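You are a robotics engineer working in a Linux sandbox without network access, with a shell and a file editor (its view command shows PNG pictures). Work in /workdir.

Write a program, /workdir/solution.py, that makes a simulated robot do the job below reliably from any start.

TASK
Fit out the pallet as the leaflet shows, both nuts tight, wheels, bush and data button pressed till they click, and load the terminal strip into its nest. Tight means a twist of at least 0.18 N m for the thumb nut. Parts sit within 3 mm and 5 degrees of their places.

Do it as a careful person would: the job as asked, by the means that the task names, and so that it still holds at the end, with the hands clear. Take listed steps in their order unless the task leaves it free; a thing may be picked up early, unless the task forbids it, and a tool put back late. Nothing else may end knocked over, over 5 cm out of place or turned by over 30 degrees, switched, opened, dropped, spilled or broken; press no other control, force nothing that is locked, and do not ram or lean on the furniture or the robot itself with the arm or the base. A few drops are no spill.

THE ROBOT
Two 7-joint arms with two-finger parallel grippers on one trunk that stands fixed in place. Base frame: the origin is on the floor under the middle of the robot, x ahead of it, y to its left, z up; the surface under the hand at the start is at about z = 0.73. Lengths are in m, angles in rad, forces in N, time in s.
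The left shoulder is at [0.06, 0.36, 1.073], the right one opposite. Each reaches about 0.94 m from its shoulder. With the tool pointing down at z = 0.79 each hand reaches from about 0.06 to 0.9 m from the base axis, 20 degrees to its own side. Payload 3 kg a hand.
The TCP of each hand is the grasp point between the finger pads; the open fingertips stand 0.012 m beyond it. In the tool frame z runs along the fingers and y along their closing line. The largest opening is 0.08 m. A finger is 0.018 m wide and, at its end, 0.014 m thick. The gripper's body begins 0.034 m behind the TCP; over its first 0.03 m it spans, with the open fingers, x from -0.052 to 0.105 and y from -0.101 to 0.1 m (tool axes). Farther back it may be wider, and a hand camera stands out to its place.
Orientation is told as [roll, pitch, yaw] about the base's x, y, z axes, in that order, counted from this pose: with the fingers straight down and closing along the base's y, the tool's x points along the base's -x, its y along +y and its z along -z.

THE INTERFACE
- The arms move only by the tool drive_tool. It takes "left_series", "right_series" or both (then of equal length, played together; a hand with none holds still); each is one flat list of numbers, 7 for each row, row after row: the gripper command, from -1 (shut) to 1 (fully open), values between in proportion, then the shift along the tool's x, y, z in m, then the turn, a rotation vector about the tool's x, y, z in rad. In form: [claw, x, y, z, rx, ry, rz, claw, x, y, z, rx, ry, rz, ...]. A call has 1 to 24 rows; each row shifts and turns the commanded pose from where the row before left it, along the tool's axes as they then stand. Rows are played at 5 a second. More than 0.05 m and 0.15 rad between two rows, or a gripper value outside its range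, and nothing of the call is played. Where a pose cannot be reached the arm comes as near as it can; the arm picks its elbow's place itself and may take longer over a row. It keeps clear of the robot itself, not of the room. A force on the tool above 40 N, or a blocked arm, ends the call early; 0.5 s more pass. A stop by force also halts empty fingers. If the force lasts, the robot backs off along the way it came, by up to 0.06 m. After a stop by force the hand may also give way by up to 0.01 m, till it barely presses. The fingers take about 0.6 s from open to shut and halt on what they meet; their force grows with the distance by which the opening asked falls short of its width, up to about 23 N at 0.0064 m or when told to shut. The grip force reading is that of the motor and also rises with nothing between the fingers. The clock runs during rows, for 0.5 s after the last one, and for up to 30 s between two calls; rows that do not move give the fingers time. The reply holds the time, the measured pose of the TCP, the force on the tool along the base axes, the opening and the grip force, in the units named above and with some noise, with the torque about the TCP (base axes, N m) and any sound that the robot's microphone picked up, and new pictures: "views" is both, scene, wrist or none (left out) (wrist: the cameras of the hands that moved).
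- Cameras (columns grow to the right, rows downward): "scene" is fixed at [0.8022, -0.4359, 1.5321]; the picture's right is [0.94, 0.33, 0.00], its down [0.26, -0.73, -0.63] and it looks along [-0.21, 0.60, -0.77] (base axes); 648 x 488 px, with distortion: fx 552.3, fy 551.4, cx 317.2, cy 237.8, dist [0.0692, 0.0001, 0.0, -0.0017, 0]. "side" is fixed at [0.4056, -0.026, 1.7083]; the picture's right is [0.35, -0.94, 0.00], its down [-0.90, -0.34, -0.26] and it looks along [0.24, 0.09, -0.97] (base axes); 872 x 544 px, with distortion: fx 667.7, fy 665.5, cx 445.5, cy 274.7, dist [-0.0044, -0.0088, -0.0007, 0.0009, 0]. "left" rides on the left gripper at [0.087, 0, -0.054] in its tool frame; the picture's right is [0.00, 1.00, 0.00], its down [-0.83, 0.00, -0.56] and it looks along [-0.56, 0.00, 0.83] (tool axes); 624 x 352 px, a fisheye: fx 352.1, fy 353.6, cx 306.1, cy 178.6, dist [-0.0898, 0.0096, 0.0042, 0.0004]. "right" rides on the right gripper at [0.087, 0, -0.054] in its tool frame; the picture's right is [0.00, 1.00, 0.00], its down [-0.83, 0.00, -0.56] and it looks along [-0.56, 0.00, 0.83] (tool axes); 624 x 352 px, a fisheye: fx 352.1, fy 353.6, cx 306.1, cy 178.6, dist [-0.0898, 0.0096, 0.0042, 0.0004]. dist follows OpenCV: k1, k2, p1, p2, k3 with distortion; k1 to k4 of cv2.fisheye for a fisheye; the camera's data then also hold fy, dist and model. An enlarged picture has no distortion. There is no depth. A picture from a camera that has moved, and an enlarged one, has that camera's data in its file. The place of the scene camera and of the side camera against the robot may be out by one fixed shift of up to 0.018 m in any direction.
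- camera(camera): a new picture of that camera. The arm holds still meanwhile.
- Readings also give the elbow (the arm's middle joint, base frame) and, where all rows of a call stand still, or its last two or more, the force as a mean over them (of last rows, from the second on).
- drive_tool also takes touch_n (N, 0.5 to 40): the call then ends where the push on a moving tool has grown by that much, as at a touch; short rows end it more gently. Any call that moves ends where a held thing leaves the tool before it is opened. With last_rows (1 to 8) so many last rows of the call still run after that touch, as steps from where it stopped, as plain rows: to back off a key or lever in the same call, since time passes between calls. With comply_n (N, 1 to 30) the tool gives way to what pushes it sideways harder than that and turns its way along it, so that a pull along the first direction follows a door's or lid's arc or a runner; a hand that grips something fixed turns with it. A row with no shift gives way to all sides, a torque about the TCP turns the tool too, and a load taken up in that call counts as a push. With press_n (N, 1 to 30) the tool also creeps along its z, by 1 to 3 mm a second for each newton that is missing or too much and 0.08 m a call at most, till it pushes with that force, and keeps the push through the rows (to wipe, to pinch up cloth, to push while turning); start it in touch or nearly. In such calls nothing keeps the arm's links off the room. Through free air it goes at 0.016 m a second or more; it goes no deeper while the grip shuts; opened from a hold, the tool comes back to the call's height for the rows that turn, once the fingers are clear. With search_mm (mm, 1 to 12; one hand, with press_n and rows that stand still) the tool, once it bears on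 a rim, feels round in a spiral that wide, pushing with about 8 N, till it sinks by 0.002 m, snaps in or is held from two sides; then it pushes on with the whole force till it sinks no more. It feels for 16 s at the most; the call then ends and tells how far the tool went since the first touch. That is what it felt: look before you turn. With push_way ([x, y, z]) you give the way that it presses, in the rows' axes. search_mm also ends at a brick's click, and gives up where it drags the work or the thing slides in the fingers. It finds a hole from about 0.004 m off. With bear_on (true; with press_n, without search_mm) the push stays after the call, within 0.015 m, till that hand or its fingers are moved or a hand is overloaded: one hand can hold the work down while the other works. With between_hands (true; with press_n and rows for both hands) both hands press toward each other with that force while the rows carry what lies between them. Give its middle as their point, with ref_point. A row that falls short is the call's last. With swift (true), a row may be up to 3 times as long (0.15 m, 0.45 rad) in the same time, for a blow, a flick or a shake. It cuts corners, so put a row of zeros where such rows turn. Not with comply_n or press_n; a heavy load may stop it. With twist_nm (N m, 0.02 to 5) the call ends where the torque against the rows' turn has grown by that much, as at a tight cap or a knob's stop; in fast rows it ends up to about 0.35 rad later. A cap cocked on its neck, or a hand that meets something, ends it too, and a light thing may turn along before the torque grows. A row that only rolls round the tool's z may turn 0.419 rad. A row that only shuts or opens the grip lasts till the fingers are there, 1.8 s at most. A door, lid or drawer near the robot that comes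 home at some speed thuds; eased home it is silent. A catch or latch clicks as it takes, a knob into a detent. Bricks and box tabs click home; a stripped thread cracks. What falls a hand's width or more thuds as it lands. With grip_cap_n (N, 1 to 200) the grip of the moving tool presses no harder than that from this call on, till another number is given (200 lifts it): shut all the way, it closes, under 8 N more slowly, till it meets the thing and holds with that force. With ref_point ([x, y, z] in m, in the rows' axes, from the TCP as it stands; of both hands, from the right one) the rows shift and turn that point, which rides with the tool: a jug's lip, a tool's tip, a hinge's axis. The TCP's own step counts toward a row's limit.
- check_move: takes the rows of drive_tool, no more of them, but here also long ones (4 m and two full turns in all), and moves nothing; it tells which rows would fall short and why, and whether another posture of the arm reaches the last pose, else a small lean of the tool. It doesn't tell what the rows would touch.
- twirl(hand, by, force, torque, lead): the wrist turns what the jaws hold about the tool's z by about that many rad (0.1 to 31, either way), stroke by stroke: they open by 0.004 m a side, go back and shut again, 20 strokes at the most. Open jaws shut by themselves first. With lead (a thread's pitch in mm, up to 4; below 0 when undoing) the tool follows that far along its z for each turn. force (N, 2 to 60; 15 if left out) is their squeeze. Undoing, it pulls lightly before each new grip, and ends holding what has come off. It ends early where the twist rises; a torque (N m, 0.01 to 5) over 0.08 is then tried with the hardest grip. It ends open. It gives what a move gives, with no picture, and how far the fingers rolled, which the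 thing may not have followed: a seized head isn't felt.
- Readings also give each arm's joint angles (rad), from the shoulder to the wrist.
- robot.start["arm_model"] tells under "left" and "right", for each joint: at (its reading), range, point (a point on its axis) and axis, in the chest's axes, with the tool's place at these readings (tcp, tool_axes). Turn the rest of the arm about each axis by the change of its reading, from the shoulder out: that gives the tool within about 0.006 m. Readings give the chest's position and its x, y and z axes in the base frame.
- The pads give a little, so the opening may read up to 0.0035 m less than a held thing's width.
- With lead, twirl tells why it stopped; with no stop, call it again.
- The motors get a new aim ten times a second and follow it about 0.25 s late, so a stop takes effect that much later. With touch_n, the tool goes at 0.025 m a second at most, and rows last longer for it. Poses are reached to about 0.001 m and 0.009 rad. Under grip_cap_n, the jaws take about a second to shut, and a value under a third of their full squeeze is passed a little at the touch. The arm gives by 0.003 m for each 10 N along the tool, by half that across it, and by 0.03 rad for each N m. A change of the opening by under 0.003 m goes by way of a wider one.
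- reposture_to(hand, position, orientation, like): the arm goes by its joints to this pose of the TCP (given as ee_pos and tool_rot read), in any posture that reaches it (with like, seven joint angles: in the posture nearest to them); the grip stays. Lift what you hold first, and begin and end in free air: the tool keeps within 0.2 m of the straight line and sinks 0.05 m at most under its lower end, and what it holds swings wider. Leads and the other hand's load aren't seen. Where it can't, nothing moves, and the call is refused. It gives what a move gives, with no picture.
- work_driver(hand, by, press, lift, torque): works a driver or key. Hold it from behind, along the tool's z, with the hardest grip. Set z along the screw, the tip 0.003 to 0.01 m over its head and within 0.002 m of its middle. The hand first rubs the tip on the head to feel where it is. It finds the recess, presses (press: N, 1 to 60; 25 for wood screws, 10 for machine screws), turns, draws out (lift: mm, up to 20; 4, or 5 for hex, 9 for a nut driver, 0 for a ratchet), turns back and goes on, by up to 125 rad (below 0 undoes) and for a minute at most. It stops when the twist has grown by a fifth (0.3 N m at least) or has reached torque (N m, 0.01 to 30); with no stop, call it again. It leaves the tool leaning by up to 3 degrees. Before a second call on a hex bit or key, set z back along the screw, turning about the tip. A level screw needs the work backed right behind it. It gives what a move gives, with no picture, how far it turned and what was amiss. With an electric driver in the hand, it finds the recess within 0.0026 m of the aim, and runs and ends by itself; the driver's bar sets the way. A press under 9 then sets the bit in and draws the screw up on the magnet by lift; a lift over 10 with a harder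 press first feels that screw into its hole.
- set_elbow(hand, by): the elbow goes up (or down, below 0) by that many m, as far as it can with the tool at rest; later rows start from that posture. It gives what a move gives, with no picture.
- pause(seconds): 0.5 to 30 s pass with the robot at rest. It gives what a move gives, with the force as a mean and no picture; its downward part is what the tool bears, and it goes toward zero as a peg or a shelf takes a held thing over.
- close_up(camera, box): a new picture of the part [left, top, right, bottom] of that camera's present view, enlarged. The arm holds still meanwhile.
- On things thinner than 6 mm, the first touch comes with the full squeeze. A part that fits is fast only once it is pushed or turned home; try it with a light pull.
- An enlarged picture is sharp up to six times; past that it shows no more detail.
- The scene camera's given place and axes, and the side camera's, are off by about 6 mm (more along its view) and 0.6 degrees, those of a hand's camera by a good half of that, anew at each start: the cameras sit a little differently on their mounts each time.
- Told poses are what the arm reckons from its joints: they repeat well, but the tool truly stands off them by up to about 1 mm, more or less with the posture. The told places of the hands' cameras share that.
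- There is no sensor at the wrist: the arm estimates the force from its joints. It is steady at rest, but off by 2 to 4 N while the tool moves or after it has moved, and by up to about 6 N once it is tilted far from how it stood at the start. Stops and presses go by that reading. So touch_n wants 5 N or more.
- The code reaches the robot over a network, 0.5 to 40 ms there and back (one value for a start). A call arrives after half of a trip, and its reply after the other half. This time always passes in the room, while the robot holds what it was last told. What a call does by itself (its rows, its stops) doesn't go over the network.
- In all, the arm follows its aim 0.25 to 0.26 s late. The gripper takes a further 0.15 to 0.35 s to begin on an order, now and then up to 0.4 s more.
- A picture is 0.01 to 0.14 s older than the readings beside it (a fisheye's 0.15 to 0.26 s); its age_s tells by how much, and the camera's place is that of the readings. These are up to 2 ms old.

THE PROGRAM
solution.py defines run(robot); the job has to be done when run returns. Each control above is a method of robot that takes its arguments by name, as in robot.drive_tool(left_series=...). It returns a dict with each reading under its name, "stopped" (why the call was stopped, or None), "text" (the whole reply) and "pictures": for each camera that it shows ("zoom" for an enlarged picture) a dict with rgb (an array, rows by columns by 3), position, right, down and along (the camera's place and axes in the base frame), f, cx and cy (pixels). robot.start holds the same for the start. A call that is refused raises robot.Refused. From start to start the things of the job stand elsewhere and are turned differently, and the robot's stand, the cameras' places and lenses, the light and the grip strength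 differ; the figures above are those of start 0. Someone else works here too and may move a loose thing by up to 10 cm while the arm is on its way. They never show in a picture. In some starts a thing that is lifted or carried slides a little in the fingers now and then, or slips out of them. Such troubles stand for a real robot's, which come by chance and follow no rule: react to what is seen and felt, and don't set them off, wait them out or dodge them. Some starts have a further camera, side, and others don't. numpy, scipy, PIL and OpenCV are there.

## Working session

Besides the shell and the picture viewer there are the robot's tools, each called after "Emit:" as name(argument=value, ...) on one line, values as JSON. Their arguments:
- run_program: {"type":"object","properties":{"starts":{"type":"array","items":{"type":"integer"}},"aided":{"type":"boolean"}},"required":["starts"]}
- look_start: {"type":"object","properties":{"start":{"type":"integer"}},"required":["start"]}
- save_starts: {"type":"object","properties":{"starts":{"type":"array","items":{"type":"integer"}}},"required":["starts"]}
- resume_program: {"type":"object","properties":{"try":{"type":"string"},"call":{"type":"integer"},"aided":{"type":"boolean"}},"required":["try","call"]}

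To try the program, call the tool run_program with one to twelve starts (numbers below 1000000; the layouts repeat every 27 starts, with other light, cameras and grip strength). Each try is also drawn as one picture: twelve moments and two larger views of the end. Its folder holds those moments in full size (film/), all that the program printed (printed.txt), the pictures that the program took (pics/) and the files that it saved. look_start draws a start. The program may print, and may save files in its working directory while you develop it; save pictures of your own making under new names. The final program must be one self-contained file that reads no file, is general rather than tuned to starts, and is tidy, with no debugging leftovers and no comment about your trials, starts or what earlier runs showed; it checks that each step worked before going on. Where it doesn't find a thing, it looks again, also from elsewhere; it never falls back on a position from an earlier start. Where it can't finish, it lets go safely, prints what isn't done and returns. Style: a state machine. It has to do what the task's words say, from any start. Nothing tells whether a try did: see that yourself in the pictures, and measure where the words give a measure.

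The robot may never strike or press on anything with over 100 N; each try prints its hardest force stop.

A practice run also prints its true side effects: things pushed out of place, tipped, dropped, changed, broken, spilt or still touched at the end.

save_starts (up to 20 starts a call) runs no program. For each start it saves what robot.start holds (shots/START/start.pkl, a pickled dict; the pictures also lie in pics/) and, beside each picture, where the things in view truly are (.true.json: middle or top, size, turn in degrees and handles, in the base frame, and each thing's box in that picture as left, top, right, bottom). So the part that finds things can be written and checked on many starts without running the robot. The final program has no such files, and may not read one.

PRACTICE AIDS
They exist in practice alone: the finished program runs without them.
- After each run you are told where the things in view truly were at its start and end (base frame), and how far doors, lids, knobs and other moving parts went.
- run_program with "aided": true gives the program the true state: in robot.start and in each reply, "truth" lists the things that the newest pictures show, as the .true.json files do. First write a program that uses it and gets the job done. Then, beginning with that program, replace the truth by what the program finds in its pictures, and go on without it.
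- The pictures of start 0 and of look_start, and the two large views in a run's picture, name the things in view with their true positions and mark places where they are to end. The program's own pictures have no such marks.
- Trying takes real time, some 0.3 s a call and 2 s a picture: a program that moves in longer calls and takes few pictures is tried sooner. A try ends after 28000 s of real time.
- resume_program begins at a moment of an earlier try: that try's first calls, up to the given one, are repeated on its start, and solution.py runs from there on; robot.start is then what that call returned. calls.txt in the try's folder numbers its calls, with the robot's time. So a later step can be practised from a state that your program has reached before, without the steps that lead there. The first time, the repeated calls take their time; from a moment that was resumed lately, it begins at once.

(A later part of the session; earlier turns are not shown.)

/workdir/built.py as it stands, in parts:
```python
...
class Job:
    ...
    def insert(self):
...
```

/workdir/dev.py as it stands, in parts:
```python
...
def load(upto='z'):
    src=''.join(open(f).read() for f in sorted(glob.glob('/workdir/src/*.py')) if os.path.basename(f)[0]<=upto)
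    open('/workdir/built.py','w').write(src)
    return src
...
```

```bash
cd /workdir && sed -n 1,330p src/h_job.py
```

```text
# ---------------------------------------------------------------- looking round the table

# Where a hand's camera looks over the board from: its place in the board's frame.
FIRST_STATIONS = ((-0.21, 0.27, 0.36), (-0.21, 0, 0.36), (-0.21, -0.24, 0.36))
FURTHER_STATIONS = ((-0.2, -0.36, 0.27), (-0.2, -0.12, 0.27), (-0.2, 0.12, 0.27), (-0.2, 0.36, 0.27),
                    (-0.09, 0.3, 0.3), (-0.09, 0, 0.3), (-0.09, -0.3, 0.3))
SEARCH_ORDER = (NEST, STRIP, NUT, BUTTON, BUSH, WHEEL, FLAG, DOWEL)


def matched(kind, where, like):
    """Of all poses in which a part looks as it does in the first, the nearest to the second."""
    where = facing(kind, where, like[:3, 2])
    if kind.spins == ROUND:
        return pose(where[:3, 3], swing(like[:3, 2], where[:3, 2]) @ like[:3, :3])
    poses = spun(kind, [where])
    return poses[turn_between(poses, like).argmin()]


def misfit(kind, where, like):
    """How far, and by what angle, a part is from a pose."""
    change = difference(matched(kind, where, like), like)
    return np.linalg.norm(change[:3]), np.linalg.norm(change[3:])


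def seen_standing(kind, where, view, sunk=0.3):
    """The part that the view shows standing in a hole near that pose, give or take so many mm in height."""
    start = view.best_shift(kind.shape, where, 4 * MM)
    return Part(kind, *fit(kind.shape, start, [view], (3, 3, sunk, 1.5, 1.5, 3), (2, 1.5, 1, 0.6, 0.4), prior=where))


def look_again(arm, bench, part):
    """The part as the arm's camera now sees it near its known place."""
    def best():
        return max(guesses, key=lambda guess: guess[1])

    def consider(guess, handicap):
        guesses.append((guess[0], guess[1] - handicap))

    kind, ground = part.kind, bench.ground(other for other in bench.loose if other is not part)
    view = arm.close_up(part.pose[:3, 3], kind.radius + 12 * MM, bench.near_things(part))
    if bench.in_holder(part):
        return seen_standing(kind, levelled(part.pose), view)
    guesses = [settle(kind, part.pose, view, ground)]
    for start in [view.best_shift(kind.shape, part.pose, 6 * MM)] + ([crossed(part, view)] if part.view else []):
        consider(settle(kind, start, view, ground), 0.02)
    for start in flipped(kind, best()[0])[1:] if kind.large else ():
        consider(settle(kind, start, view, ground), 0.03)
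    if best()[1] < 0.75:
        consider(identify(kind, part.pose, view, ground, thorough=True), 0.08)
    if best()[1] < 0.5:
        spot = Plan(view, part.pose[:3, 3], (kind.radius + 0.03,) * 2, MM).best_spot(kind)
        if spot is not None:
            consider(identify(kind, spot, view, ground, thorough=True), 0.08)
    where, score = best()
    return Part(kind, righted(kind, where, part.pose[:3, 2]), score, view)


def search_holders(arm, bench, overview):
    for kind, where in bench.holders():
        known = any(distance(where, part.pose) < 0.01 for part in bench.loose)
        if not known and kind in bench.missing(or_suspect=True) and overview.shows(apply(where, kind.shape.skin)).all():
            found = seen_standing(kind, where, arm.close_up(where[:3, 3], kind.radius + 12 * MM, bench.near_things()))
            if found.score >= RECOGNISED:
                bench.enter(found)


def search_table(arm, bench, overview, everywhere):
    """Takes a close look at whatever has the colour and size of a part that is needed."""
    def in_range(where):
        return angle_between(overview.eye - where[:3, 3], UP) < 55 * DEG

    middle, half = (0.04, 0.22) if everywhere else (0.015, 0.185)
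    plan = Plan(overview, apply(bench.board, [middle, 0.055, 6 * MM]), (half, 0.45), MM)
    known = [part for part in bench.loose if part.score > 0.8 or bench.in_holder(part)]
    plan.cover(HOLDERS, bench.board)
    plan.cover(LEAFLET, bench.leaflet)
    for part in known + bench.fitted():
        if part.kind is not NEST or not everywhere:
            plan.taken |= plan.outline(part.kind.shape, part.pose, 3 * MM)
    misleading = apply(inverse(bench.board), plan.points)[..., 0] < -TABLE_AHEAD * MM
    misleading |= plan.outline(PALLET, bench.pallet, 3 * MM) | plan.outline(LEAFLET, bench.leaflet, 8 * MM)
    for colour in PALE:
        plan.colours[colour] &= ~misleading
    ground = bench.ground(known)
    for kind in SEARCH_ORDER:
        unsure = len(bench.open_seats(kind)) - sum(part.kind is kind for part in known)
        if not unsure or kind in (DOWEL, FLAG) and not everywhere:
            continue
        spots = itertools.islice(filter(in_range, plan.spots(kind)), unsure + 2)
        if everywhere and kind.colour in PALE and in_range(bench.pallet):
            plate = arm.close_up(bench.pallet[:3, 3], 0.11, bench.fixed_things() + placed(known))
            spots = itertools.chain(stray_spots(plate, bench.pallet), spots)
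        for spot in spots:
            view = arm.close_up(spot[:3, 3], kind.radius + 12 * MM, bench.fixed_things())
            found = Part(kind, *identify(kind, spot, view, ground, thorough=everywhere), view)
            if found.score >= (PLAIN_RECOGNISED if kind is DOWEL else RECOGNISED):
                bench.enter(found)
                plan.taken |= plan.outline(kind.shape, found.pose, 3 * MM)
                unsure -= found.score > 0.8
            if not unsure or kind.large and found.score >= RECOGNISED:
                break


def measure_pallet(arm, bench, point, load=()):
    """Takes a wide picture round the point, and refines the pallet's pose by it. Returns the view."""
    view = arm.close_up(point, 0.11, [*placed(bench.fitted()), *load])
    level = level_at(bench.pallet, PLATE_TOP)
    unmoved = fit(PALLET, level, [view], (0.4, 0.4, 0.15, 0.05, 0.05, 0.2), (2, 1.5, 1, 0.6, 0.4))
    moved = fit(PALLET, level, [view], (3, 3, 0.6, 0.1, 0.1, 1.5), (4, 2.5, 1.5, 1, 0.6, 0.4))
    where, score = moved if moved[1] > unmoved[1] + 0.1 else unmoved
    if score > 0.4:
        bench.pallet = where
    elif not load:
        raise Mishap("the pallet is not where it was")
    return view


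def measure_seated(view, bench, seat, lift=0):
    """The part that the view shows in a seat, or so many mm short of it."""
    view.screens = view.screens[:1] + bench.near_things(seat)
    start = raised(seat.on(bench.pallet), lift * MM)
    return Part(seat.kind, *fit(seat.kind.shape, start, [view], (1, 1, 1.5, 2, 2, 2), (1.5, 1, 0.6, 0.4)))


def fell_into(view, bench, seat):
    """Whether the view shows a part in a seat that was left open."""
    parts = [(measure_seated(view, bench, seat, lift), lift) for lift in ((0, 2.5, 5) if seat.kind.clicks else (0,))]
    return any(part.score > 0.65 and sits_right(Part(part.kind, raised(part.pose, -lift * MM)), bench, seat)
               for part, lift in parts)


def sits_right(part, bench, seat):
    shift, angle = misfit(part.kind, part.pose, seat.on(bench.pallet))
    return part.score > 0.45 and shift < 2.5 * MM and angle < 4.5 * DEG


def measure_held(arm, kind, held, pushed):
    """How a part sits in the fingers, in the tool's frame, given how it did; it may have swung or slid. None if unclear.
    A thin part's swing hardly shows, so it takes clear signs unless the part has been pushed against something."""
    tool, pad, thin = arm.pose, pose((0, 0, PAD_POINT * MM)), kind.width < 10
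    view = arm.close_up((tool @ held)[:3, 3], kind.radius + 8 * MM)
    slack, doubt = (1.5, 1.2, 0.5, 1, 1.5 if thin else 4, 1), thin * (0.05 if pushed else 0.16)
    guesses = []
    for angle, slide in itertools.product(range(-36, 37, 6), (0, 2.5, 5, -2.5)[:3 + (pushed or not thin)]):
        start = raised(tool @ pad @ pose(rotation=about_y(angle * DEG)) @ inverse(pad) @ held, -slide * MM)
        where, score = fit(kind.shape, start, [view], slack, (2.5, 1.8, 1.2, 0.7, 0.4), axes=tool[:3, :3])
        unlikeliness = abs(angle) / 400 + doubt * (angle != 0) + abs(slide) / 50 + distance(where, start) / (25 * MM)
        guesses.append((score - unlikeliness, score, where))
    _, score, where = max(guesses, key=lambda guess: guess[0])
    return inverse(tool) @ matched(kind, where, tool @ held) if score > 0.42 else None


# ---------------------------------------------------------------- the state machine

class State(Enum):
    FIND_KIT = auto()
    CALIBRATE = auto()
    SURVEY = auto()
    SEARCH = auto()
    CHOOSE = auto()
    PULL_PALLET = auto()
    APPROACH = auto()
    GRASP = auto()
    CARRY = auto()
    INSERT = auto()
    SET_DOWN = auto()
    DRAG = auto()
    CHECK = auto()
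    PRESS = auto()
    TIGHTEN = auto()
    INSPECT = auto()
    RECOVER = auto()
    GIVE_UP = auto()
    FINISH = auto()
    END = auto()


MOST_MISHAPS, MOST_CHOICES = 15, 100
BREAKDOWNS = (ArithmeticError, ValueError, IndexError, cv2.error)  # of a fit or a plan; they count as mishaps
NUT_RUN = 6  # mm that a nut goes down its stud till it is tight
NUT_GRIP_HEIGHT = 0.0327
NUT_OPENING = (NUT.width + 2 * RELEASE_PLAY) * MM
NUT_STEP = [0, 0, 0.1 * MM, 0, 0, math.pi / 8]
LEAST_HALF_TURNS, MOST_HALF_TURNS = 13, 18
NUT_SQUEEZE = 28  # N; the fingers slip round a nut at 0.0115 N m for each N, so at 0.22 N m even with a weak grip


def is_held(arm, width):
    return -3.6 < arm.opening / MM - width < 1.5


def fingers_slip(arm):
    """Turns on in small steps. The fingers rise and fall over the nut's lobes only if it stands up to their twist."""
    openings = []
    for _ in range(13):
        arm.play(arm.own_rows([[0, 0, 0, 0, 0, 5 * DEG]]))
        openings.append(arm.opening)
    middle = (max(openings) + min(openings)) / 2
    sides = [opening > middle for opening in openings if abs(opening - middle) > 0.08 * MM]
    return np.count_nonzero(np.diff(sides)) >= 3


class Job:
    """Each state is a method of the same name that does its step, checks it and returns the next state."""

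    def __init__(self, robot):
        self.robot = robot
        self.readings = dict(robot.start, clicks=0)
        self.arms = [Arm(robot, hand, self.readings) for hand in HANDS]
        self.bench = Bench()
        self.planner = Planner(self.arms, self.bench)
        self.calibrated = self.approved = False
        self.move = None  # the move under way
        self.held = None  # its part's pose in the tool's frame, while it is held
        self.tries = 0    # of the present step
        self.choices = 0  # of a move, so far
        self.mishaps = []

    def run(self):
        state = State.FIND_KIT
        while state is not State.END:
            try:
                state = getattr(self, state.name.lower())()
            except (Mishap, self.robot.Refused, *BREAKDOWNS) as trouble:
                print(f"{state.name}: {trouble}")
                self.mishaps.append(state)
                spare = MOST_MISHAPS + 2 - len(self.mishaps)
                state = State.RECOVER if spare > 0 else State.GIVE_UP if spare == 0 else State.END
        undone = [seat.kind.name for seat in self.bench.seats if not seat.done] or ["the last check"]
        print("The pallet is fitted out." if self.approved else "Not done: " + ", ".join(undone))

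    def fly(self, arm, goal, load=None):
        """Brings a hand over all things to the goal and to rest."""
        arm.follow(route(arm, goal, self.bench.terrain(), load), self.bench.wall)

    def park(self, arm):
        if distance(arm.aim, arm.home) > 0.02:
            self.fly(arm, arm.home)

    def travel(self, arm, goal, load=None):
        """Brings one hand to the goal, with the other one out of its way."""
        for other in self.arms:
            if other is not arm:
                self.park(other)
        self.fly(arm, goal, load)

    def look_from(self, eye, side):
        """Puts the camera of the hand on that side at a place, or as far as it gets. Returns the arm and what it sees."""
        arm = self.arms[0 if side >= 0 else 1]
        arm.set_opening(0.08)
        goals = np.array([pose(eye - TOOL_DOWN @ arm.mount[:3, 3] - [back, 0, 0], TOOL_DOWN) for back in np.arange(0, 0.1, 0.01)])
        self.travel(arm, goals[np.argmax(arm.posture(goals)[0] > LEAST_SPARE_REACH)])
        return arm, arm.overview()

    def look_at_pallet(self, arm, turn_by):
        middle = self.bench.pallet[:3, 3]
        viewpoint = self.planner.viewpoint(arm, middle, 0.24, turn_by)
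        if viewpoint is None:
            raise Mishap(f"the {arm.hand} hand has no view of the pallet")
        arm.set_opening(0.08)
        self.travel(arm, viewpoint)
        return middle

    def close_looks(self):
        """Takes a camera round the pallet, if anything has been carried that may have fallen on it, then over the table."""
        for turn_by, arm in itertools.product((0, -1, 1), self.arms) if self.move else ():
            self.look_at_pallet(arm, turn_by)
            yield arm, arm.overview()
        for station in FURTHER_STATIONS:
            yield self.look_from(apply(self.bench.board, station), station[1])

    def find_kit(self):
        for eye in np.array([(0.5, 0.085, 1.14), (0.56, 0.085, 1.2), (0.5, -0.12, 1.2), (0.5, 0.28, 1.2)]):
            _, view = self.look_from(eye, eye[1])
            board = find_board(view)
            pallet = None if board is None else find_pallet(view, board)
            if pallet is not None:
                self.bench.board, self.bench.pallet, self.bench.leaflet = board, pallet, find_leaflet(view, board)
                return State.INSPECT if self.calibrated else State.CALIBRATE
        raise Mishap("the kit's board and the pallet are not to be seen")

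    def calibrate(self):
        for arm in reversed(self.arms):
            views = [arm.close_up(self.look_at_pallet(arm, turn_by), 0.11) for turn_by in (0, -1, 1)]
            start, _ = fit_level(PALLET, level_at(self.bench.pallet, PLATE_TOP), views[0], (10, 3), (12, 8, 5, 3))
            correction, pallet = calibrate(views, PALLET, start)
            if agreement(PALLET, pallet, views) < 0.5:
                raise Mishap(f"the {arm.hand} camera's pictures of the pallet do not agree")
            arm.correction, self.bench.pallet = correction, pallet
        self.calibrated = True
        return State.SURVEY

    def survey(self):
        bench = self.bench
        bench.loose = []
        for count, station in enumerate(FIRST_STATIONS, 1):
            arm, view = self.look_from(apply(bench.board, station), station[1])
            board = fit_level(BOARD, bench.board, view, (5, 0.5), (8, 5, 3, 2))[0]
            bench.board = nudged(bench.board, difference(board, bench.board) / count)
            bench.leaflet = fit_level(LEAFLET, bench.leaflet, view, (4, 0.5), (8, 5, 3))[0]
            search_holders(arm, bench, view)
            search_table(arm, bench, view, everywhere=False)
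        return State.SEARCH if bench.missing(or_suspect=True) else State.CHOOSE

    def search(self):
        """Looks from close by, and for parts that lie in any way, till all that is needed has been seen clearly."""
        bench = self.bench
        for arm, view in self.close_looks():
            search_holders(arm, bench, view)
            search_table(arm, bench, view, everywhere=True)
            if not bench.missing(or_suspect=True):
                break
        if bench.missing():
            raise Mishap("not found: " + ", ".join(kind.name for kind in bench.missing()))
        return State.CHOOSE

    def choose(self):
        bench, planner = self.bench, self.planner
        seat = next((seat for seat in bench.seats if not seat.done), None)
        if seat is None:
            return State.INSPECT
        if bench.unfinished():
            return State.TIGHTEN if bench.unfinished().kind is NUT else State.PRESS
        if not any(other.filled for other in bench.seats) and planner.pallet_pull(0.016):
            lane = [(PALLET, shifted(bench.pallet, [-planner.pallet_pull(0.024), 0, 0]))]
            in_lane = [part for part in bench.loose
                       if Terrain(lane).under(apply(part.pose, part.kind.shape.skin), 12).max() > BOARD_TOP]
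            if not in_lane:
```

```bash
cd /workdir && sed -n 330,660p src/h_job.py
```

```text
            if not in_lane:
                return State.PULL_PALLET
            moves = (planner.fetching(part, None, lane) or planner.freeing(part) for part in in_lane)
        else:
            pairs = planner.pairing(bench.parts(seat.kind), bench.open_seats(seat.kind))
            moves = (planner.fetching(part, seat) or planner.freeing(part) for part, seat in pairs)
        move = next(filter(None, moves), None)
        if move is None:
            bench.suspects += bench.parts(seat.kind)
            raise Mishap(f"there is no way to go on with the {seat.kind.name}")
        self.move = move
        self.choices += 1
        if self.choices > MOST_CHOICES:
            return State.FINISH
        return State.DRAG if isinstance(move, Drag) else State.APPROACH

    def pull_pallet(self):
        """Both hands lift the pallet by its front posts and bring it within easy reach."""
        bench, pull = self.bench, self.planner.pallet_pull(0.024)
        grips = [self.planner.post_grip(arm) for arm in self.arms]
        if any(grip is None for grip in grips):
            raise Mishap("the pallet's posts are out of reach")
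        self.park(self.arms[1])
        for arm, grip in zip(self.arms, grips):
            arm.set_opening(0.024)
            self.fly(arm, raised(grip, 0.03))
            if arm.feel_to(grip, 9):
                raise Mishap("a finger met something beside the pallet's post")
        for arm in self.arms:
            arm.work_fingers(0)
            if not 4 * MM < arm.opening < 10 * MM:
                raise Mishap("a hand missed the pallet's post")
        for shift, step in ((5 * MM * UP, 2 * MM), ([-pull, 0, 0], 5 * MM), (-5 * MM * UP, 2 * MM)):
            move_together(self.arms, shift, step)
        bench.pallet = shifted(bench.pallet, [-pull, 0, 0])
        for arm in self.arms:
            arm.work_fingers(0.018)
        move_together(self.arms, 0.05 * UP, 0.02)
        measure_pallet(self.arms[0], bench, self.look_at_pallet(self.arms[0], 0))
        return State.CHOOSE

    def approach(self):
        move = self.move
        arm, part = move.arm, move.part
        arm.set_opening((move.grip.width + 2 * move.play) * MM)
        self.travel(arm, raised(move.pick @ pose((0, 0, -0.025)), 0.025))
        seen = look_again(arm, self.bench, part)
        if seen.score < 0.45:
            self.bench.suspects.append(part)
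            raise Mishap(f"the {part.kind.name} is not where it was")
        shift, angle = misfit(part.kind, seen.pose, part.pose)
        move.pick = matched(part.kind, seen.pose, part.pose) @ inverse(part.pose) @ move.pick
        part.pose, part.view = seen.pose, seen.view
        if shift < 2.5 * MM and angle < 6 * DEG:
            return State.GRASP
        self.tries += 1
        if self.tries > 3:
            self.bench.suspects.append(part)
            raise Mishap(f"the looks at the {part.kind.name} do not agree")
        return State.CHOOSE

    def grasp(self):
        """Takes the part up. One that sits in a seat is tried with a light pull first, and left there if it is fast."""
        move = self.move
        arm, kind = move.arm, move.part.kind
        self.tries = self.readings["clicks"] = 0
        arm.move(raised(move.pick, 0.022), settle=2)
        if arm.feel_to(move.pick, 9):
            self.planner.failed.append(move.pick)
            raise Mishap(f"a finger met something beside the {kind.name}")
        arm.work_fingers(0)
        if not is_held(arm, move.grip.width):
            raise Mishap(f"the fingers missed the {kind.name}")
        self.bench.loose.remove(move.part)
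        self.bench.suspects = []
        self.held = shifted(inverse(move.grip.tool), (inverse(arm.pose) @ move.pick)[:3, 3] * [1, 0, 1])
        if move.part.seat and arm.feel_to(raised(arm.aim, 0.006), 9):
            move.part.seat.fill(clicked=True)
            self.let_go()
            return State.CHOOSE
        arm.move(raised(arm.aim, 0.016), step=0.004)
        return State.CARRY

    def carry(self):
        """Brings the part over its target, and sees how the two lie to each other."""
        move, bench = self.move, self.bench
        arm, kind = move.arm, move.part.kind
        skin = apply(self.held, kind.shape.skin)
        self.travel(arm, raised(move.target, (kind.travel + 12) * MM) @ inverse(self.held), skin)
        if not is_held(arm, move.grip.width):
            raise Mishap(f"the {kind.name} slipped out of the fingers")
        held = measure_held(arm, kind, self.held, pushed=self.tries > 0)
        if held is None and move.seat:
            raise Mishap(f"the {kind.name} has shifted in the fingers")
        self.held = self.held if held is None else held
        move.target = matched(kind, self.measure_seat() if move.seat else move.target, arm.pose @ self.held)
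        goal = move.target @ inverse(self.held)
        if turn_between(goal[None], arm.aim)[0] > 7 * DEG and not self.planner.allows(arm, goal, move.grip.width):
            raise Mishap(f"the {kind.name} has swung too far in the fingers")
        return State.INSERT if move.seat else State.SET_DOWN

    def measure_seat(self):
        """Where the held part has to go, by a look past it at the pallet or, for the strip, at the nest."""
        move, bench = self.move, self.bench
        load = [(move.part.kind.shape, move.arm.pose @ self.held)]
        view = measure_pallet(move.arm, bench, move.target[:3, 3], load)
        if move.part.kind is not STRIP:
            return move.seat.on(bench.pallet)
        seat = next(seat for seat in bench.seats if seat.kind is NEST)
        view.screens = view.screens[:1] + load + placed(bench.fitted(seat))
        nest, _ = fit(NEST.shape, seat.on(bench.pallet), [view], (0.7, 0.7, 0.2, 0.1, 0.1, 0.7), (1.2, 0.8, 0.5, 0.4))
        return nest @ inverse(seat.on(bench.pallet)) @ move.seat.on(bench.pallet)

    def insert(self):
        move = self.move
        arm, kind = move.arm, move.part.kind
        goal = move.target @ inverse(self.held)

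        def short():
            return (arm.pose[2, 3] - goal[2, 3]) / MM

        def home():
            return self.readings["clicks"] > 0 if kind.clicks else short() < 2

        def stuck():
            return short() < 0.55 * kind.travel and not home()

        arm.move(raised(goal, (kind.travel + 4) * MM), settle=2)
        arm.push_down(goal[2, 3], 6)
        if not home() and not stuck():
            arm.feel_for_hole()
        for force in (12, 20) if kind.clicks else (12,):
            if stuck():
                arm.push_down(goal[2, 3], force)
        if stuck() and not kind.clicks:
            arm.feel_for_hole()
        if home() or stuck() and kind.clicks:
            return self.leave_in_seat()
        arm.move(raised(arm.aim, (kind.travel + 5) * MM), step=0.005)
        self.tries += 1
        if self.tries > 2:
            self.planner.failed.append(move.target @ move.grip.tool)
            raise Mishap(f"the {kind.name} does not go home")
        return State.CARRY

    def leave_in_seat(self):
        seat = self.move.seat
        seat.fill(self.readings["clicks"] > 0)
        self.tries = 0
        self.let_go()
        return State.PRESS if seat.kind.clicks and not seat.done else State.CHECK

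    def let_go(self):
        arm = self.move.arm
        if distance(arm.aim, arm.pose) > 2 * MM:
            arm.move(arm.pose)
        arm.work_fingers((self.move.grip.width + 2 * RELEASE_PLAY) * MM)
        self.held = None
        arm.move(raised(arm.aim, 0.015), raised(arm.aim, 0.045), step=0.012, settle=3)

    def set_down(self):
        move = self.move
        arm, kind = move.arm, move.part.kind
        goal = move.target @ inverse(self.held)
        arm.move(raised(goal, 0.015))
        arm.push_down(goal[2, 3] - (0 if move.grip.firm else 6 * MM), 6)
        if self.bench.in_holder(Part(kind, move.target)) and arm.pose[2, 3] > goal[2, 3] + 3 * MM:
            arm.feel_for_hole()
        self.let_go()
        part = Part(kind, righted(kind, levelled(move.target), move.target[:3, 2]))
        self.bench.loose.append(part)
        seen = look_again(arm, self.bench, part)
        if seen.score < 0.45:
            raise Mishap(f"the {kind.name} did not stay where it was put")
        part.pose, part.view = seen.pose, seen.view
        return State.CHOOSE

    def drag(self):
        """Slides a part that no grip gets at, bit by bit, till it catches on something or the fingertips lose it."""
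        arm, start, shift = self.move.arm, self.move.start, self.move.shift
        arm.set_opening(0)
        self.travel(arm, raised(start, 0.02))
        self.planner.failed.append(start)
        if not arm.push_down(start[2, 3] - 6 * MM, 6):
            raise Mishap(f"the fingertips did not meet the {self.move.part.kind.name}")
        count = math.ceil(np.linalg.norm(shift) / (7 * MM))
        for _ in range(count):
            arm.play(arm.rows_to(shifted(arm.aim, shift / count), 2.5 * MM), press_n=7, push_way=arm.downward)
            if abs(arm.force @ unit(shift)) > 14 or arm.force[2] < 3:
                break
        arm.move(raised(arm.aim, 0.02), raised(arm.aim, 0.06), step=0.012, settle=2)
        return State.INSPECT

    def check(self):
        bench, seat = self.bench, self.move.seat
        view = measure_pallet(self.move.arm, bench, seat.on(bench.pallet)[:3, 3])
        if not sits_right(measure_seated(view, bench, seat), bench, seat):
            raise Mishap(f"the {seat.kind.name} does not show in its seat")
        return State.CHOOSE

    def press(self):
        """Presses with the fingertips on a part that is in its seat but has not clicked.
        A wheel that is right down and still does not click is taken to be upside down."""
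        seat = self.bench.unfinished()
        arm, goal = self.planner.pressing(seat)
        arm.set_opening(PRESS_OPENING * MM)
        self.travel(arm, raised(goal, 0.015))
        self.readings["clicks"] = 0
        for force in (12, 22):
            if not self.readings["clicks"]:
                arm.push_down(goal[2, 3], force)
        down = arm.pose[2, 3] < goal[2, 3] + 1.5 * MM
        arm.move(raised(goal, 0.04), step=0.012)
        seat.efforts += 1
        if down and seat.kind.ends_alike and not self.readings["clicks"]:
            seat.clear()
            self.bench.loose.append(Part(seat.kind, seat.on(self.bench.pallet) @ END_OVER_END, seat=seat))
        elif self.readings["clicks"] or down and seat.efforts > 1:
            seat.done = True
        else:
            raise Mishap(f"the {seat.kind.name} does not click")
        return State.CHOOSE

    def tighten(self):
        bench, seat = self.bench, self.bench.unfinished()
        point = apply(bench.pallet, [*np.array(seat.at) * MM, NUT_GRIP_HEIGHT])
        arm = min(self.arms, key=lambda arm: np.linalg.norm(arm.shoulder - point))
        rotation = tool_rotation(arm.bearing(point) + arm.side * np.mean(arm.roll_range) + math.pi / 2)
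        arm.set_opening(NUT_OPENING)
        self.travel(arm, raised(pose(point, rotation), 0.035))
        measure_pallet(arm, bench, point)
        start = pose(apply(bench.pallet, [*np.array(seat.at) * MM, NUT_GRIP_HEIGHT]), rotation)
        arm.move(raised(start, 0.02), settle=2)
        if arm.feel_to(start, 9):
            raise Mishap("a finger met something beside the thumb nut")
        slipped = any(self.half_turn(arm, start, seat) for _ in range(MOST_HALF_TURNS))
        arm.move(raised(start, 0.015), raised(start, 0.04), step=0.012, settle=3)
        nut = measure_seated(measure_pallet(arm, bench, point), bench, seat)
        if not sits_right(nut, bench, seat) or not slipped and nut.pose[2, 3] > seat.on(bench.pallet)[2, 3] + 0.4 * MM:
            raise Mishap("the thumb nut is not down on the nest")
        seat.done = True
        return State.CHOOSE

    @staticmethod
    def half_turn(arm, start, seat):
        """Grips the nut, turns it, lets go and turns back. Returns whether it has proved tight."""
        seat.efforts += 1
        testing = seat.efforts >= LEAST_HALF_TURNS
        arm.set_opening(0)
        arm.play(arm.still(1) + arm.own_rows([NUT_STEP] * (5 if testing else 8)), grip_cap_n=NUT_SQUEEZE)
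        seat.height = NUT.seated - NUT_RUN * min(seat.efforts / LEAST_HALF_TURNS, 1)
        gripped = is_held(arm, NUT.width)
        tight = gripped and testing and fingers_slip(arm)
        arm.set_opening(NUT_OPENING)
        arm.play(arm.still(1) + arm.rows_back(start))
        if not gripped:
            raise Mishap("the thumb nut is not in the fingers")
        return tight

    def inspect(self):
        """Looks the pallet over from several sides: the seat last worked on or, at the end, every seat.
        One that is empty from all sides is opened again, and an open one that its part has fallen into is filled."""
        bench = self.bench
        finished = all(seat.done for seat in bench.seats)
        last = self.move and self.move.seat
        doubtful = [seat for seat in bench.seats if seat.filled and (finished or seat is last or not seat.done)]
        for arm, turn_by in itertools.product(self.arms, (0, -1, 1)):
            view = measure_pallet(arm, bench, self.look_at_pallet(arm, turn_by))
            doubtful = [seat for seat in doubtful if not sits_right(measure_seated(view, bench, seat), bench, seat)]
            if not doubtful:
                break
        for seat in bench.open_seats(self.move and self.move.part.kind):
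            if fell_into(view, bench, seat):
                seat.fill(clicked=False)
        for seat in doubtful:
            seat.clear()
        self.approved = all(seat.done for seat in bench.seats)
        return State.FINISH if self.approved else State.SURVEY

    def recover(self):
        """Puts down what is still held, gets the hands clear, and takes stock."""
        self.planner.doubt += 0.5
        self.tries = 0
        if self.held is not None and self.move.seat and self.readings["clicks"]:
            return self.leave_in_seat()
        if self.held is not None and is_held(self.move.arm, self.move.grip.width):
            return self.put_aside()
        self.held = None
        for arm in self.arms:
            if arm.pose[2, 3] < PLATE_TOP + 0.06:
                arm.work_fingers(max(arm.opening + 6 * MM, (arm.claw + 1) * 0.04))
                arm.move(raised(arm.aim, 0.05), step=0.012, settle=2)
        if self.approved or len(self.mishaps) >= MOST_MISHAPS:
            return State.FINISH
        return State.INSPECT if self.calibrated and self.mishaps[-1] is not State.INSPECT else State.FIND_KIT

    def put_aside(self):
        move, terrain = self.move, self.bench.terrain()
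        move.grip = Grip(inverse(self.held), move.grip.width, firm=False)
        for spots in self.planner.stopovers(move.part, ()):
            cost, target = self.planner.placing(move.arm, move.part.kind, move.grip, terrain, spots, move.arm.aim)
            if np.isfinite(cost):
                break
        else:
            target = move.pick @ self.held
        move.target, move.seat = target, None
        return State.CARRY

    def give_up(self):
        """Lowers what is still held onto whatever is under it, and lets go only once it rests there."""
        if self.held is not None and self.move.arm.push_down(TABLE_TOP + 0.01, 6):
            self.let_go()
        return State.FINISH

    def finish(self):
        for arm in self.arms:
            self.park(arm)
        return State.END


def run(robot):
    Job(robot).run()
```

```bash
cd /workdir && cat tail.py; cat lg.py; cat sh.py; python lg.py 036 334 | cut -c1-220 | head -120
```

```text
# ---- development logging (not part of the final program)
import time as _time, pickle as _pickle, traceback as _tb
np.set_printoptions(precision=1, suppress=True, linewidth=220)
_log = open('log.txt', 'w'); _rec = open('rec.pkl', 'wb')
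_S = dict(calls=0, t=0.0, pics=0, job=None, truth=[], ey=0, el={h: [0,0,0] for h in HANDS})
def L(*a): print(*a, file=_log, flush=True)
def P(p): return f"{p[:3,3]*1e3} tilt {angle_between(p[:3,2],UP)/DEG:.1f} yaw {yaw_of(p)/DEG:.1f}"
class _Robot:
    def __init__(s, r): s.r = r; s.start = r.start; s.Refused = r.Refused
    def __getattr__(s, name):
        def call(**kw):
            _S['calls'] += 1
            rep = getattr(s.r, name)(**kw)
            _S['t'] = rep.get('time_s', _S['t'])
            if rep.get('pictures'): _S['pics'] += 1
            if rep.get('truth'): _S['truth'] = rep['truth']
            if 'left_elbow' in rep: _S['ey'] = max(_S['ey'], rep['left_elbow'][1])
            if name == 'reposture_to': L(f"    [{_S['calls']}] ELBOW {kw['hand']} {np.array(_S['el'][kw['hand']])*100} -> {np.array(rep[kw['hand']+'_elbow'])*100} dq {np.abs(np.array(rep[kw['hand']+'_joint angles'])-kw['like']).max():.3f} dp {(np.array(rep[kw['hand']+'_ee_pos'])-kw['position'])*1e3} t {_S['t']:.1f} {rep['stopped'] or ''}")
            if 'left_elbow' in rep: _S['el'] = {h: rep[h+'_elbow'] for h in HANDS}
            if name == 'drive_tool':
                h = 'left' if 'left_series' in kw else 'right'
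                extra = [x for x in rep['text'].split('\n') if not re.match(r'(time_s|left_|right_|chest|truth|left joints|right joints|stops so far)', x.strip())]
                opts = {k: v for k, v in kw.items() if 'series' not in k and k not in ('push_way', 'grip_cap_n')}
                if opts or extra or abs(np.array(rep[h+'_wrist_force'])).max() > 7:
                    L(f"    [{_S['calls']}] {h[0]} {opts} {np.array(rep[h+'_ee_pos'])*1e3} F{np.array(rep[h+'_wrist_force'])} Tz {rep[h+'_ft_torque'][2]} op {rep[h+'_opening']*1e3:.1f}", ' | '.join(x[:110] for x in extra))
                elif kw[h+'_series'][1:6] == [0]*5 and len(kw[h+'_series']) == 7 and kw[h+'_series'][6]: _S.setdefault('rip', []).append((rep[h+'_opening']*1e3, rep[h+'_ft_torque'][2], rep[h+'_finger_force']))
            return rep
        return call
def _wrap_state(name):
    f = getattr(Job, name)
    def g(self):
        L(f"[{_S['calls']} p{_S['pics']}] {_S['t']:.0f}s cpu {_time.process_time():.0f} {name.upper()}")
        try: r = f(self)
        except Mishap as e: L('  MISHAP', e); raise
        except Exception: L('  MISHAP BREAKDOWN', _tb.format_exc()); raise
        m = self.move
        if name == 'choose' and r is State.APPROACH:
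            ln = lambda p: angle_between(p[:3, 2], -UP) / DEG
            L(f"  {m.part.kind.name} {P(m.part.pose)} {m.arm.hand} -> {m.seat.at if m.seat else 'spot '+P(m.target)} cost {m.cost:.1f} w {m.grip.width:.1f} play {m.play} lean {ln(m.pick):.0f}/{ln(m.target@m.grip.tool):.0f}")
        if name == 'choose' and r is State.DRAG: L(f"  DRAG {m.part.kind.name} {P(m.part.pose)} {m.arm.hand} from {P(m.start)} by {m.shift*1e3} cost {m.cost:.1f}")
        if name in ('survey', 'search'):
            for p in self.bench.loose: L('  ', p.kind.name, P(p.pose), f'{p.score:.2f}')
        if name in ('find_kit', 'survey', 'calibrate', 'pull_pallet'):
            b = self.bench; L('  board', P(b.board), 'pallet', P(b.pallet), 'leaflet', P(b.leaflet))
        if name == 'calibrate':
            for a in self.arms: L('  corr', a.correction[:3, 3] * 1e3, turn_vector(a.correction[:3, :3]) / DEG)
        if name == 'carry' and r is State.INSERT: L('  target', P(m.target), 'tool z goal %.1f' % ((m.target @ inverse(self.held))[2, 3] * 1e3))
        return r
    setattr(Job, name, g)
for _s in State:
    if _s is not State.END: _wrap_state(_s.name.lower())
_move = Arm.move
def _logged_move(arm, *goals, **k):
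    ys, _ = arm.chain.elbow_along(arm.joints, goals); q0 = arm.joints
    _pickle.dump((arm.hand, q0, arm.aim, goals), _mov)
    try: _move(arm, *goals, **k)
    finally:
        y = arm.readings[arm.hand + '_elbow'][1]; _pickle.dump((arm.joints, arm.pose), _mov); _mov.flush()
        if abs(y - ys[-1]) > .012: L(f"    [{_S['calls']}] PRED {arm.hand} from {ys[0]*1e3:.0f} pred {ys[-1]*1e3:.0f} got {y*1e3:.0f} q {q0} -> {arm.joints}")
Arm.move = _logged_move; _mov = open('mov.pkl', 'wb')
def _plain(x):
    b = _S['job'].bench
    if isinstance(x, Arm): return ('arm', x.hand)
    if isinstance(x, Kind): return ('kind', x.name)
    if isinstance(x, Part): return ('part', x.kind.name, x.pose, x.score, b.loose.index(x) if x in b.loose else -1)
    if isinstance(x, Seat): return ('seat', b.seats.index(x))
    if isinstance(x, Bench): return ('bench',)
    if isinstance(x, (View, Terrain)): return (type(x).__name__,)
    if isinstance(x, Shape): return ('shape', next((k.name for k in LEAFLET_ORDER if k.shape is x), '?'))
    if isinstance(x, (list, tuple)): return ('list', [_plain(y) for y in x])
    return ('value', x)
def _snapshot():
    j = _S['job']; b = j.bench
    return dict(board=b.board, pallet=b.pallet, leaflet=b.leaflet, loose=[(p.kind.name, p.pose, p.score) for p in b.loose],
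                seats=[(s.filled, s.done, s.height) for s in b.seats], corr={a.hand: a.correction for a in j.arms}, mount={a.hand: a.mount for a in j.arms},
                readings={k: v for k, v in j.readings.items() if k.startswith(HANDS)}, call=_S['calls'], pics=_S['pics'], truth=_S['truth'])
def _wrap(name, show):
    f = globals()[name]
    def g(*a, **k):
        snap, args = _snapshot(), [_plain(x) for x in a]
        try: r = f(*a, **k)
        except Mishap: _pickle.dump((name, snap, args, None), _rec); _rec.flush(); raise
        _pickle.dump((name, snap, args, _plain(r)), _rec); _rec.flush()
        L(f"  p{_S['pics']} {name}:", show(r, *a, **k)); return r
    globals()[name] = g
def _d(a, b): d = difference(a, b); return f"{d[:3]*1e3} {d[3:]/DEG}"
_wrap('look_again', lambda r, arm, b, part: f"{r.score:.2f} {_d(matched(r.kind, r.pose, part.pose), part.pose)}")
_wrap('identify', lambda r, kind, spot, *a, **k: f"{kind.name} {r[1]:.2f} {P(r[0])} from {spot[:2,3]*1e3}")
_wrap('measure_seated', lambda r, view, b, seat, *a: f"{seat.kind.name} {r.score:.2f} {_d(matched(r.kind, r.pose, seat.on(b.pallet)), seat.on(b.pallet))}")
_wrap('measure_pallet', lambda r, arm, b, *a: f"{P(b.pallet)} {agreement(PALLET, b.pallet, [r]):.2f}")
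_wrap('stray_spots', lambda r, *a: ' '.join(str(p[:2,3]*1e3) for p in r))
_wrap('fingers_slip', lambda r, arm: f"{r} " + ' '.join('%.1f/%.2f' % x[:2] for x in _S['rip']) + ' gf %.1f' % _S.pop('rip')[-1][2])
def _held(r, arm, kind, held, **k):
    return ('None' if r is None else _d(r, held)) + f' op {arm.opening*1e3:.1f} gf {arm.readings[arm.hand+"_finger_force"]}'
_wrap('measure_held', _held)
def run(robot):
    job = _S['job'] = Job(_Robot(robot))
    try: job.run()
    except Exception: L(_tb.format_exc()); raise
    print(f"t {_S['t']:.0f} calls {_S['calls']} mishaps {len(job.mishaps)} cpu {_time.process_time():.0f} MB {__import__('resource').getrusage(0).ru_maxrss >> 10} elbow y {_S['ey']:.2f}")
"""compact summary of logs: lg.py RUN [start]"""
import sys,glob,re
for d in sorted(glob.glob(f'/workdir/runs/{sys.argv[1]}_start*'),key=lambda d:int(d.split('start')[1])):
    if len(sys.argv)>2 and d.split('start')[1] not in sys.argv[2:]: continue
    T=open(d+'/log.txt').read(); out=[]
    gf=re.findall(r'gf ([\d.]+)',T)
    for blk in re.split(r'\n(?=\[\d+ p)',T):
        m=re.match(r'\[(\d+) p(\d+)\].* (\w+)$',blk.split('\n')[0])
        if not m: continue
        n,st=m[1],m[3]
        if st=='CHOOSE':
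            k=re.search(r'\n  ([a-z ]+) \[.*(left|right) -> (\S+).*lean (\d+)/(\d+)',blk)
            if k: out.append(k[1].split()[-1][:3]+k[2][0].upper()+('*' if k[3]=='spot' else '')+(f'({k[4]}/{k[5]})' if max(int(k[4]),int(k[5]))>25 else ''))
        if st=='INSERT':
            f=re.findall(r"touch_n': (\d+)",blk); out.append(':'+(f[-1] if f else '?')+('S' if 'search_mm' in blk else ''))
        if st=='TIGHTEN': out.append('T'+''.join(x[0] for x in re.findall(r"fingers_slip: (\w+)",blk)).lower())
        if st in('PULL_PALLET','SURVEY','INSPECT','RECOVER','DRAG'): out.append(st[:4])
        for x in re.findall(r'MISHAP (.*)',blk): out.append(f'<<{n} {st}: {x[:90]}>>')
        for x in re.findall(r'heard: (\w+)',blk):
            if x!='snap': out.append(f'!{x}@{n}')
        if 'leant' in blk: out.append(f'!!LEANT@{n}')
        if 'Traceback' in blk: out.append('CRASH '+blk[-400:])
    print(d.split('_')[-1],'gf',gf[:1],' '.join(out).replace(' :',':'))
"""sh.py RUN START FROMCALL TOCALL: part of a log"""
import sys,re
T=open(f'/workdir/runs/{sys.argv[1]}_start{sys.argv[2]}/log.txt').read()
for blk in re.split(r'\n(?=\[\d+ p)',T):
    m=re.match(r'\[(\d+) p',blk)
    if m and int(sys.argv[3])<=int(m[1])<=int(sys.argv[4]):
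        blk=re.sub(r'stopped in row (\d+) \(\w+ hand\): the (force on the tool changed|torque grew).*',r'STOP\1',blk)
        blk=re.sub(r' cpu \d+| tilt 0.[01]|\'|touch_n|twist_nm','',blk); blk=re.sub(r' +',' ',blk).replace('[ ','[').replace(' ]',']')
        if 'INSPECT' in blk.split('\n')[0] and len(sys.argv)<6: blk=blk.split('\n')[0]
        print('\n'.join(l[:190] for l in blk.split('\n')))
start334 gf ['32.3'] SURV dowL:6S dowL:6S nesL <<102 DROP: DROPPED nest 12/14 at [744.   30.6 809.2] tilt 0.2 yaw -7.4>> RECO INSP SURV nesL(26/10):12 nutR <<162 DROP: DROPPED thumb nut 7/8 at [739.2 -52.5 810.2] tilt 0.
```

```bash
cd /workdir && python lg.py 036 334 | fold -w 200 | head -20; python - <<'E'
import pickle,numpy as np
np.set_printoptions(precision=2,suppress=True,linewidth=200)
import sys
sys.path.insert(0,'.')
f=open('runs/036_start334/mov.pkl','rb'); recs=[]
while True:
    try: recs.append((pickle.load(f),pickle.load(f)))
    except EOFError: break
print(len(recs))
first=None
for i,((h,q0,aim,goals),(q1,p)) in enumerate(recs):
    if q1[5]<0.45 and first is None: first=i
for i in range(first-4,min(first+14,len(recs))):
    (h,q0,aim,goals),(q1,p)=recs[i]
    print(i,h,q0,'->',q1,len(goals),p[:3,3],p[:3,2])
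E
python - <<'E'
import pickle
s=pickle.load(open('/workdir/shots/0/start.pkl','rb'))
print(s['arm_model']['right']['range'],s['arm_model']['left']['range'])
E
```

```text
start334 gf ['32.3'] SURV dowL:6S dowL:6S nesL <<102 DROP: DROPPED nest 12/14 at [744.   30.6 809.2] tilt 0.2 yaw -7.4>> RECO INSP SURV nesL(26/10):12 nutR <<162 DROP: DROPPED thumb nut 7/8 at [739.2 
-52.5 810.2] tilt 0.2 yaw -89.9>> RECO INSP SURV Tt nutR:6 Tt wheL:6 wheL:6 wheL:6 wheR:6S butR:6S:6 busR <<400 APPROACH: the bush is not where it was>> RECO INSP SURV busR*(50/40) <<433 DROP: DROPPED
 bush 13/15 at [ 601.1 -127.4  773. ] tilt 13.8 yaw -24.0>> RECO INSP <<435 INSPECT: the right arm was out of reach>> RECO <<436 FIND_KIT: the right arm was out of reach>> RECO INSP <<437 INSPECT: the
 right arm was out of reach>> RECO <<438 FIND_KIT: the right arm was out of reach>> RECO INSP <<439 INSPECT: the right arm was out of reach>> <<440 FINISH: the right arm was out of reach>> <<441 FINIS
H: the right arm was out of reach>> <<442 FINISH: the right arm was out of reach>> <<443 FINISH: the right arm was out of reach>> <<444 FINISH: the right arm was out of reach>> <<445 FINISH: the right
 arm was out of reach>> <<446 FINISH: the right arm was out of reach>> <<447 FINISH: the right arm was out of reach>> <<448 FINISH: the right arm was out of reach>>
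184
30 left [ 0.19  0.81  0.14  1.68 -0.17  0.67  0.43] -> [ 0.19  0.78  0.15  1.7  -0.17  0.69  0.43] 1 [0.69 0.14 0.79] [-0.01  0.   -1.  ]
31 left [ 0.19  0.78  0.15  1.7  -0.17  0.69  0.43] -> [ 0.34  1.08  0.15  1.09 -0.15  0.98  0.5 ] 6 [0.76 0.04 0.8 ] [-0. -0. -1.]
32 left [ 0.34  1.08  0.15  1.09 -0.15  0.98  0.5 ] -> [ 0.34  1.09  0.14  1.09 -0.16  0.97  0.5 ] 1 [0.76 0.04 0.79] [ 0.  0. -1.]
33 left [ 0.34  1.11  0.14  1.09 -0.16  0.95  0.5 ] -> [ 0.34  1.02  0.15  1.13 -0.15  0.99  0.5 ] 2 [0.76 0.04 0.82] [ 0.01  0.   -1.  ]
34 left [ 0.34  1.02  0.15  1.13 -0.15  0.99  0.5 ] -> [ 0.19  0.52  0.16  2.13 -0.27  0.34  0.3 ] 5 [0.62 0.15 0.82] [ 0.16 -0.04 -0.99]
35 left [ 0.19  0.52  0.16  2.13 -0.27  0.34  0.3 ] -> [ 0.21  0.59  0.13  2.09 -0.28  0.3   0.32] 1 [0.63 0.15 0.79] [ 0.16 -0.04 -0.99]
36 left [ 0.23  0.65  0.11  2.07 -0.3   0.26  0.33] -> [ 0.21  0.61  0.13  2.09 -0.29  0.29  0.32] 1 [0.63 0.14 0.79] [ 0.16 -0.04 -0.99]
37 left [ 0.21  0.61  0.13  2.09 -0.29  0.29  0.32] -> [ 0.41  1.05  0.14  1.15 -0.23  0.79  0.36] 7 [ 0.76 -0.02  0.81] [ 0.17 -0.04 -0.99]
38 left [ 0.41  1.05  0.14  1.15 -0.23  0.79  0.36] -> [ 0.41  1.08  0.14  1.14 -0.23  0.77  0.36] 1 [ 0.76 -0.02  0.8 ] [ 0.17 -0.04 -0.99]
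39 left [ 0.41  1.08  0.14  1.14 -0.23  0.77  0.36] -> [ 0.42  1.11  0.14  1.09 -0.23  0.81  0.36] 1 [ 0.76 -0.02  0.79] [ 0.15 -0.03 -0.99]
40 left [ 0.42  1.13  0.13  1.09 -0.23  0.79  0.36] -> [ 0.41  1.04  0.14  1.14 -0.23  0.83  0.36] 2 [ 0.76 -0.02  0.82] [ 0.16 -0.03 -0.99]
41 left [ 0.41  1.04  0.14  1.14 -0.23  0.83  0.36] -> [ 0.17  0.98  0.3   1.28 -0.36  0.82 -0.6 ] 7 [0.77 0.07 0.82] [ 0.11 -0.03 -0.99]
42 left [ 0.46  0.95 -0.1   1.29  0.09  0.79 -0.82] -> [ 0.23  0.92  0.04  1.35 -0.05  0.81 -1.77] 7 [0.78 0.17 0.81] [ 0.06 -0.01 -1.  ]
43 left [ 0.23  0.92  0.04  1.35 -0.05  0.81 -1.77] -> [-0.02  0.96  0.21  1.32 -0.22  0.88 -2.72] 7 [0.8  0.26 0.8 ] [ 0.01 -0.01 -1.  ]
44 left [-0.02  0.96  0.21  1.32 -0.22  0.88 -2.72] -> [-0.08  0.98  0.26  1.29 -0.27  0.91 -2.99] 2 [0.8  0.29 0.8 ] [ 0.  0. -1.]
45 left [-0.08  0.98  0.26  1.29 -0.27  0.91 -2.99] -> [-0.08  1.03  0.25  1.27 -0.28  0.88 -2.99] 1 [0.8  0.29 0.78] [ 0.  0. -1.]
46 left [-0.07  1.07  0.24  1.25 -0.29  0.85 -2.99] -> [-0.08  1.04  0.25  1.26 -0.28  0.87 -2.99] 1 [0.8  0.29 0.77] [ 0.  0. -1.]
47 left [-0.08  1.04  0.25  1.26 -0.28  0.87 -2.99] -> [ 0.22  0.93  0.11  1.31 -0.12  0.91 -1.98] 7 [0.77 0.14 0.82] [-0.  0. -1.]
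[[-2.86234, 2.86234], [-1.72788, 1.72788], [-2.86234, 2.86234], [0.10472, 3.03687], [-2.86234, 2.86234], [-0.57596, 3.12414], [-3.64774, 2.07694]] [[-2.86234, 2.86234], [-1.72788, 1.72788], [-2.86234, 2.86234], [0.10472, 3.03687], [-2.86234, 2.86234], [-0.57596, 3.12414], [-3.64774, 2.07694]]
```

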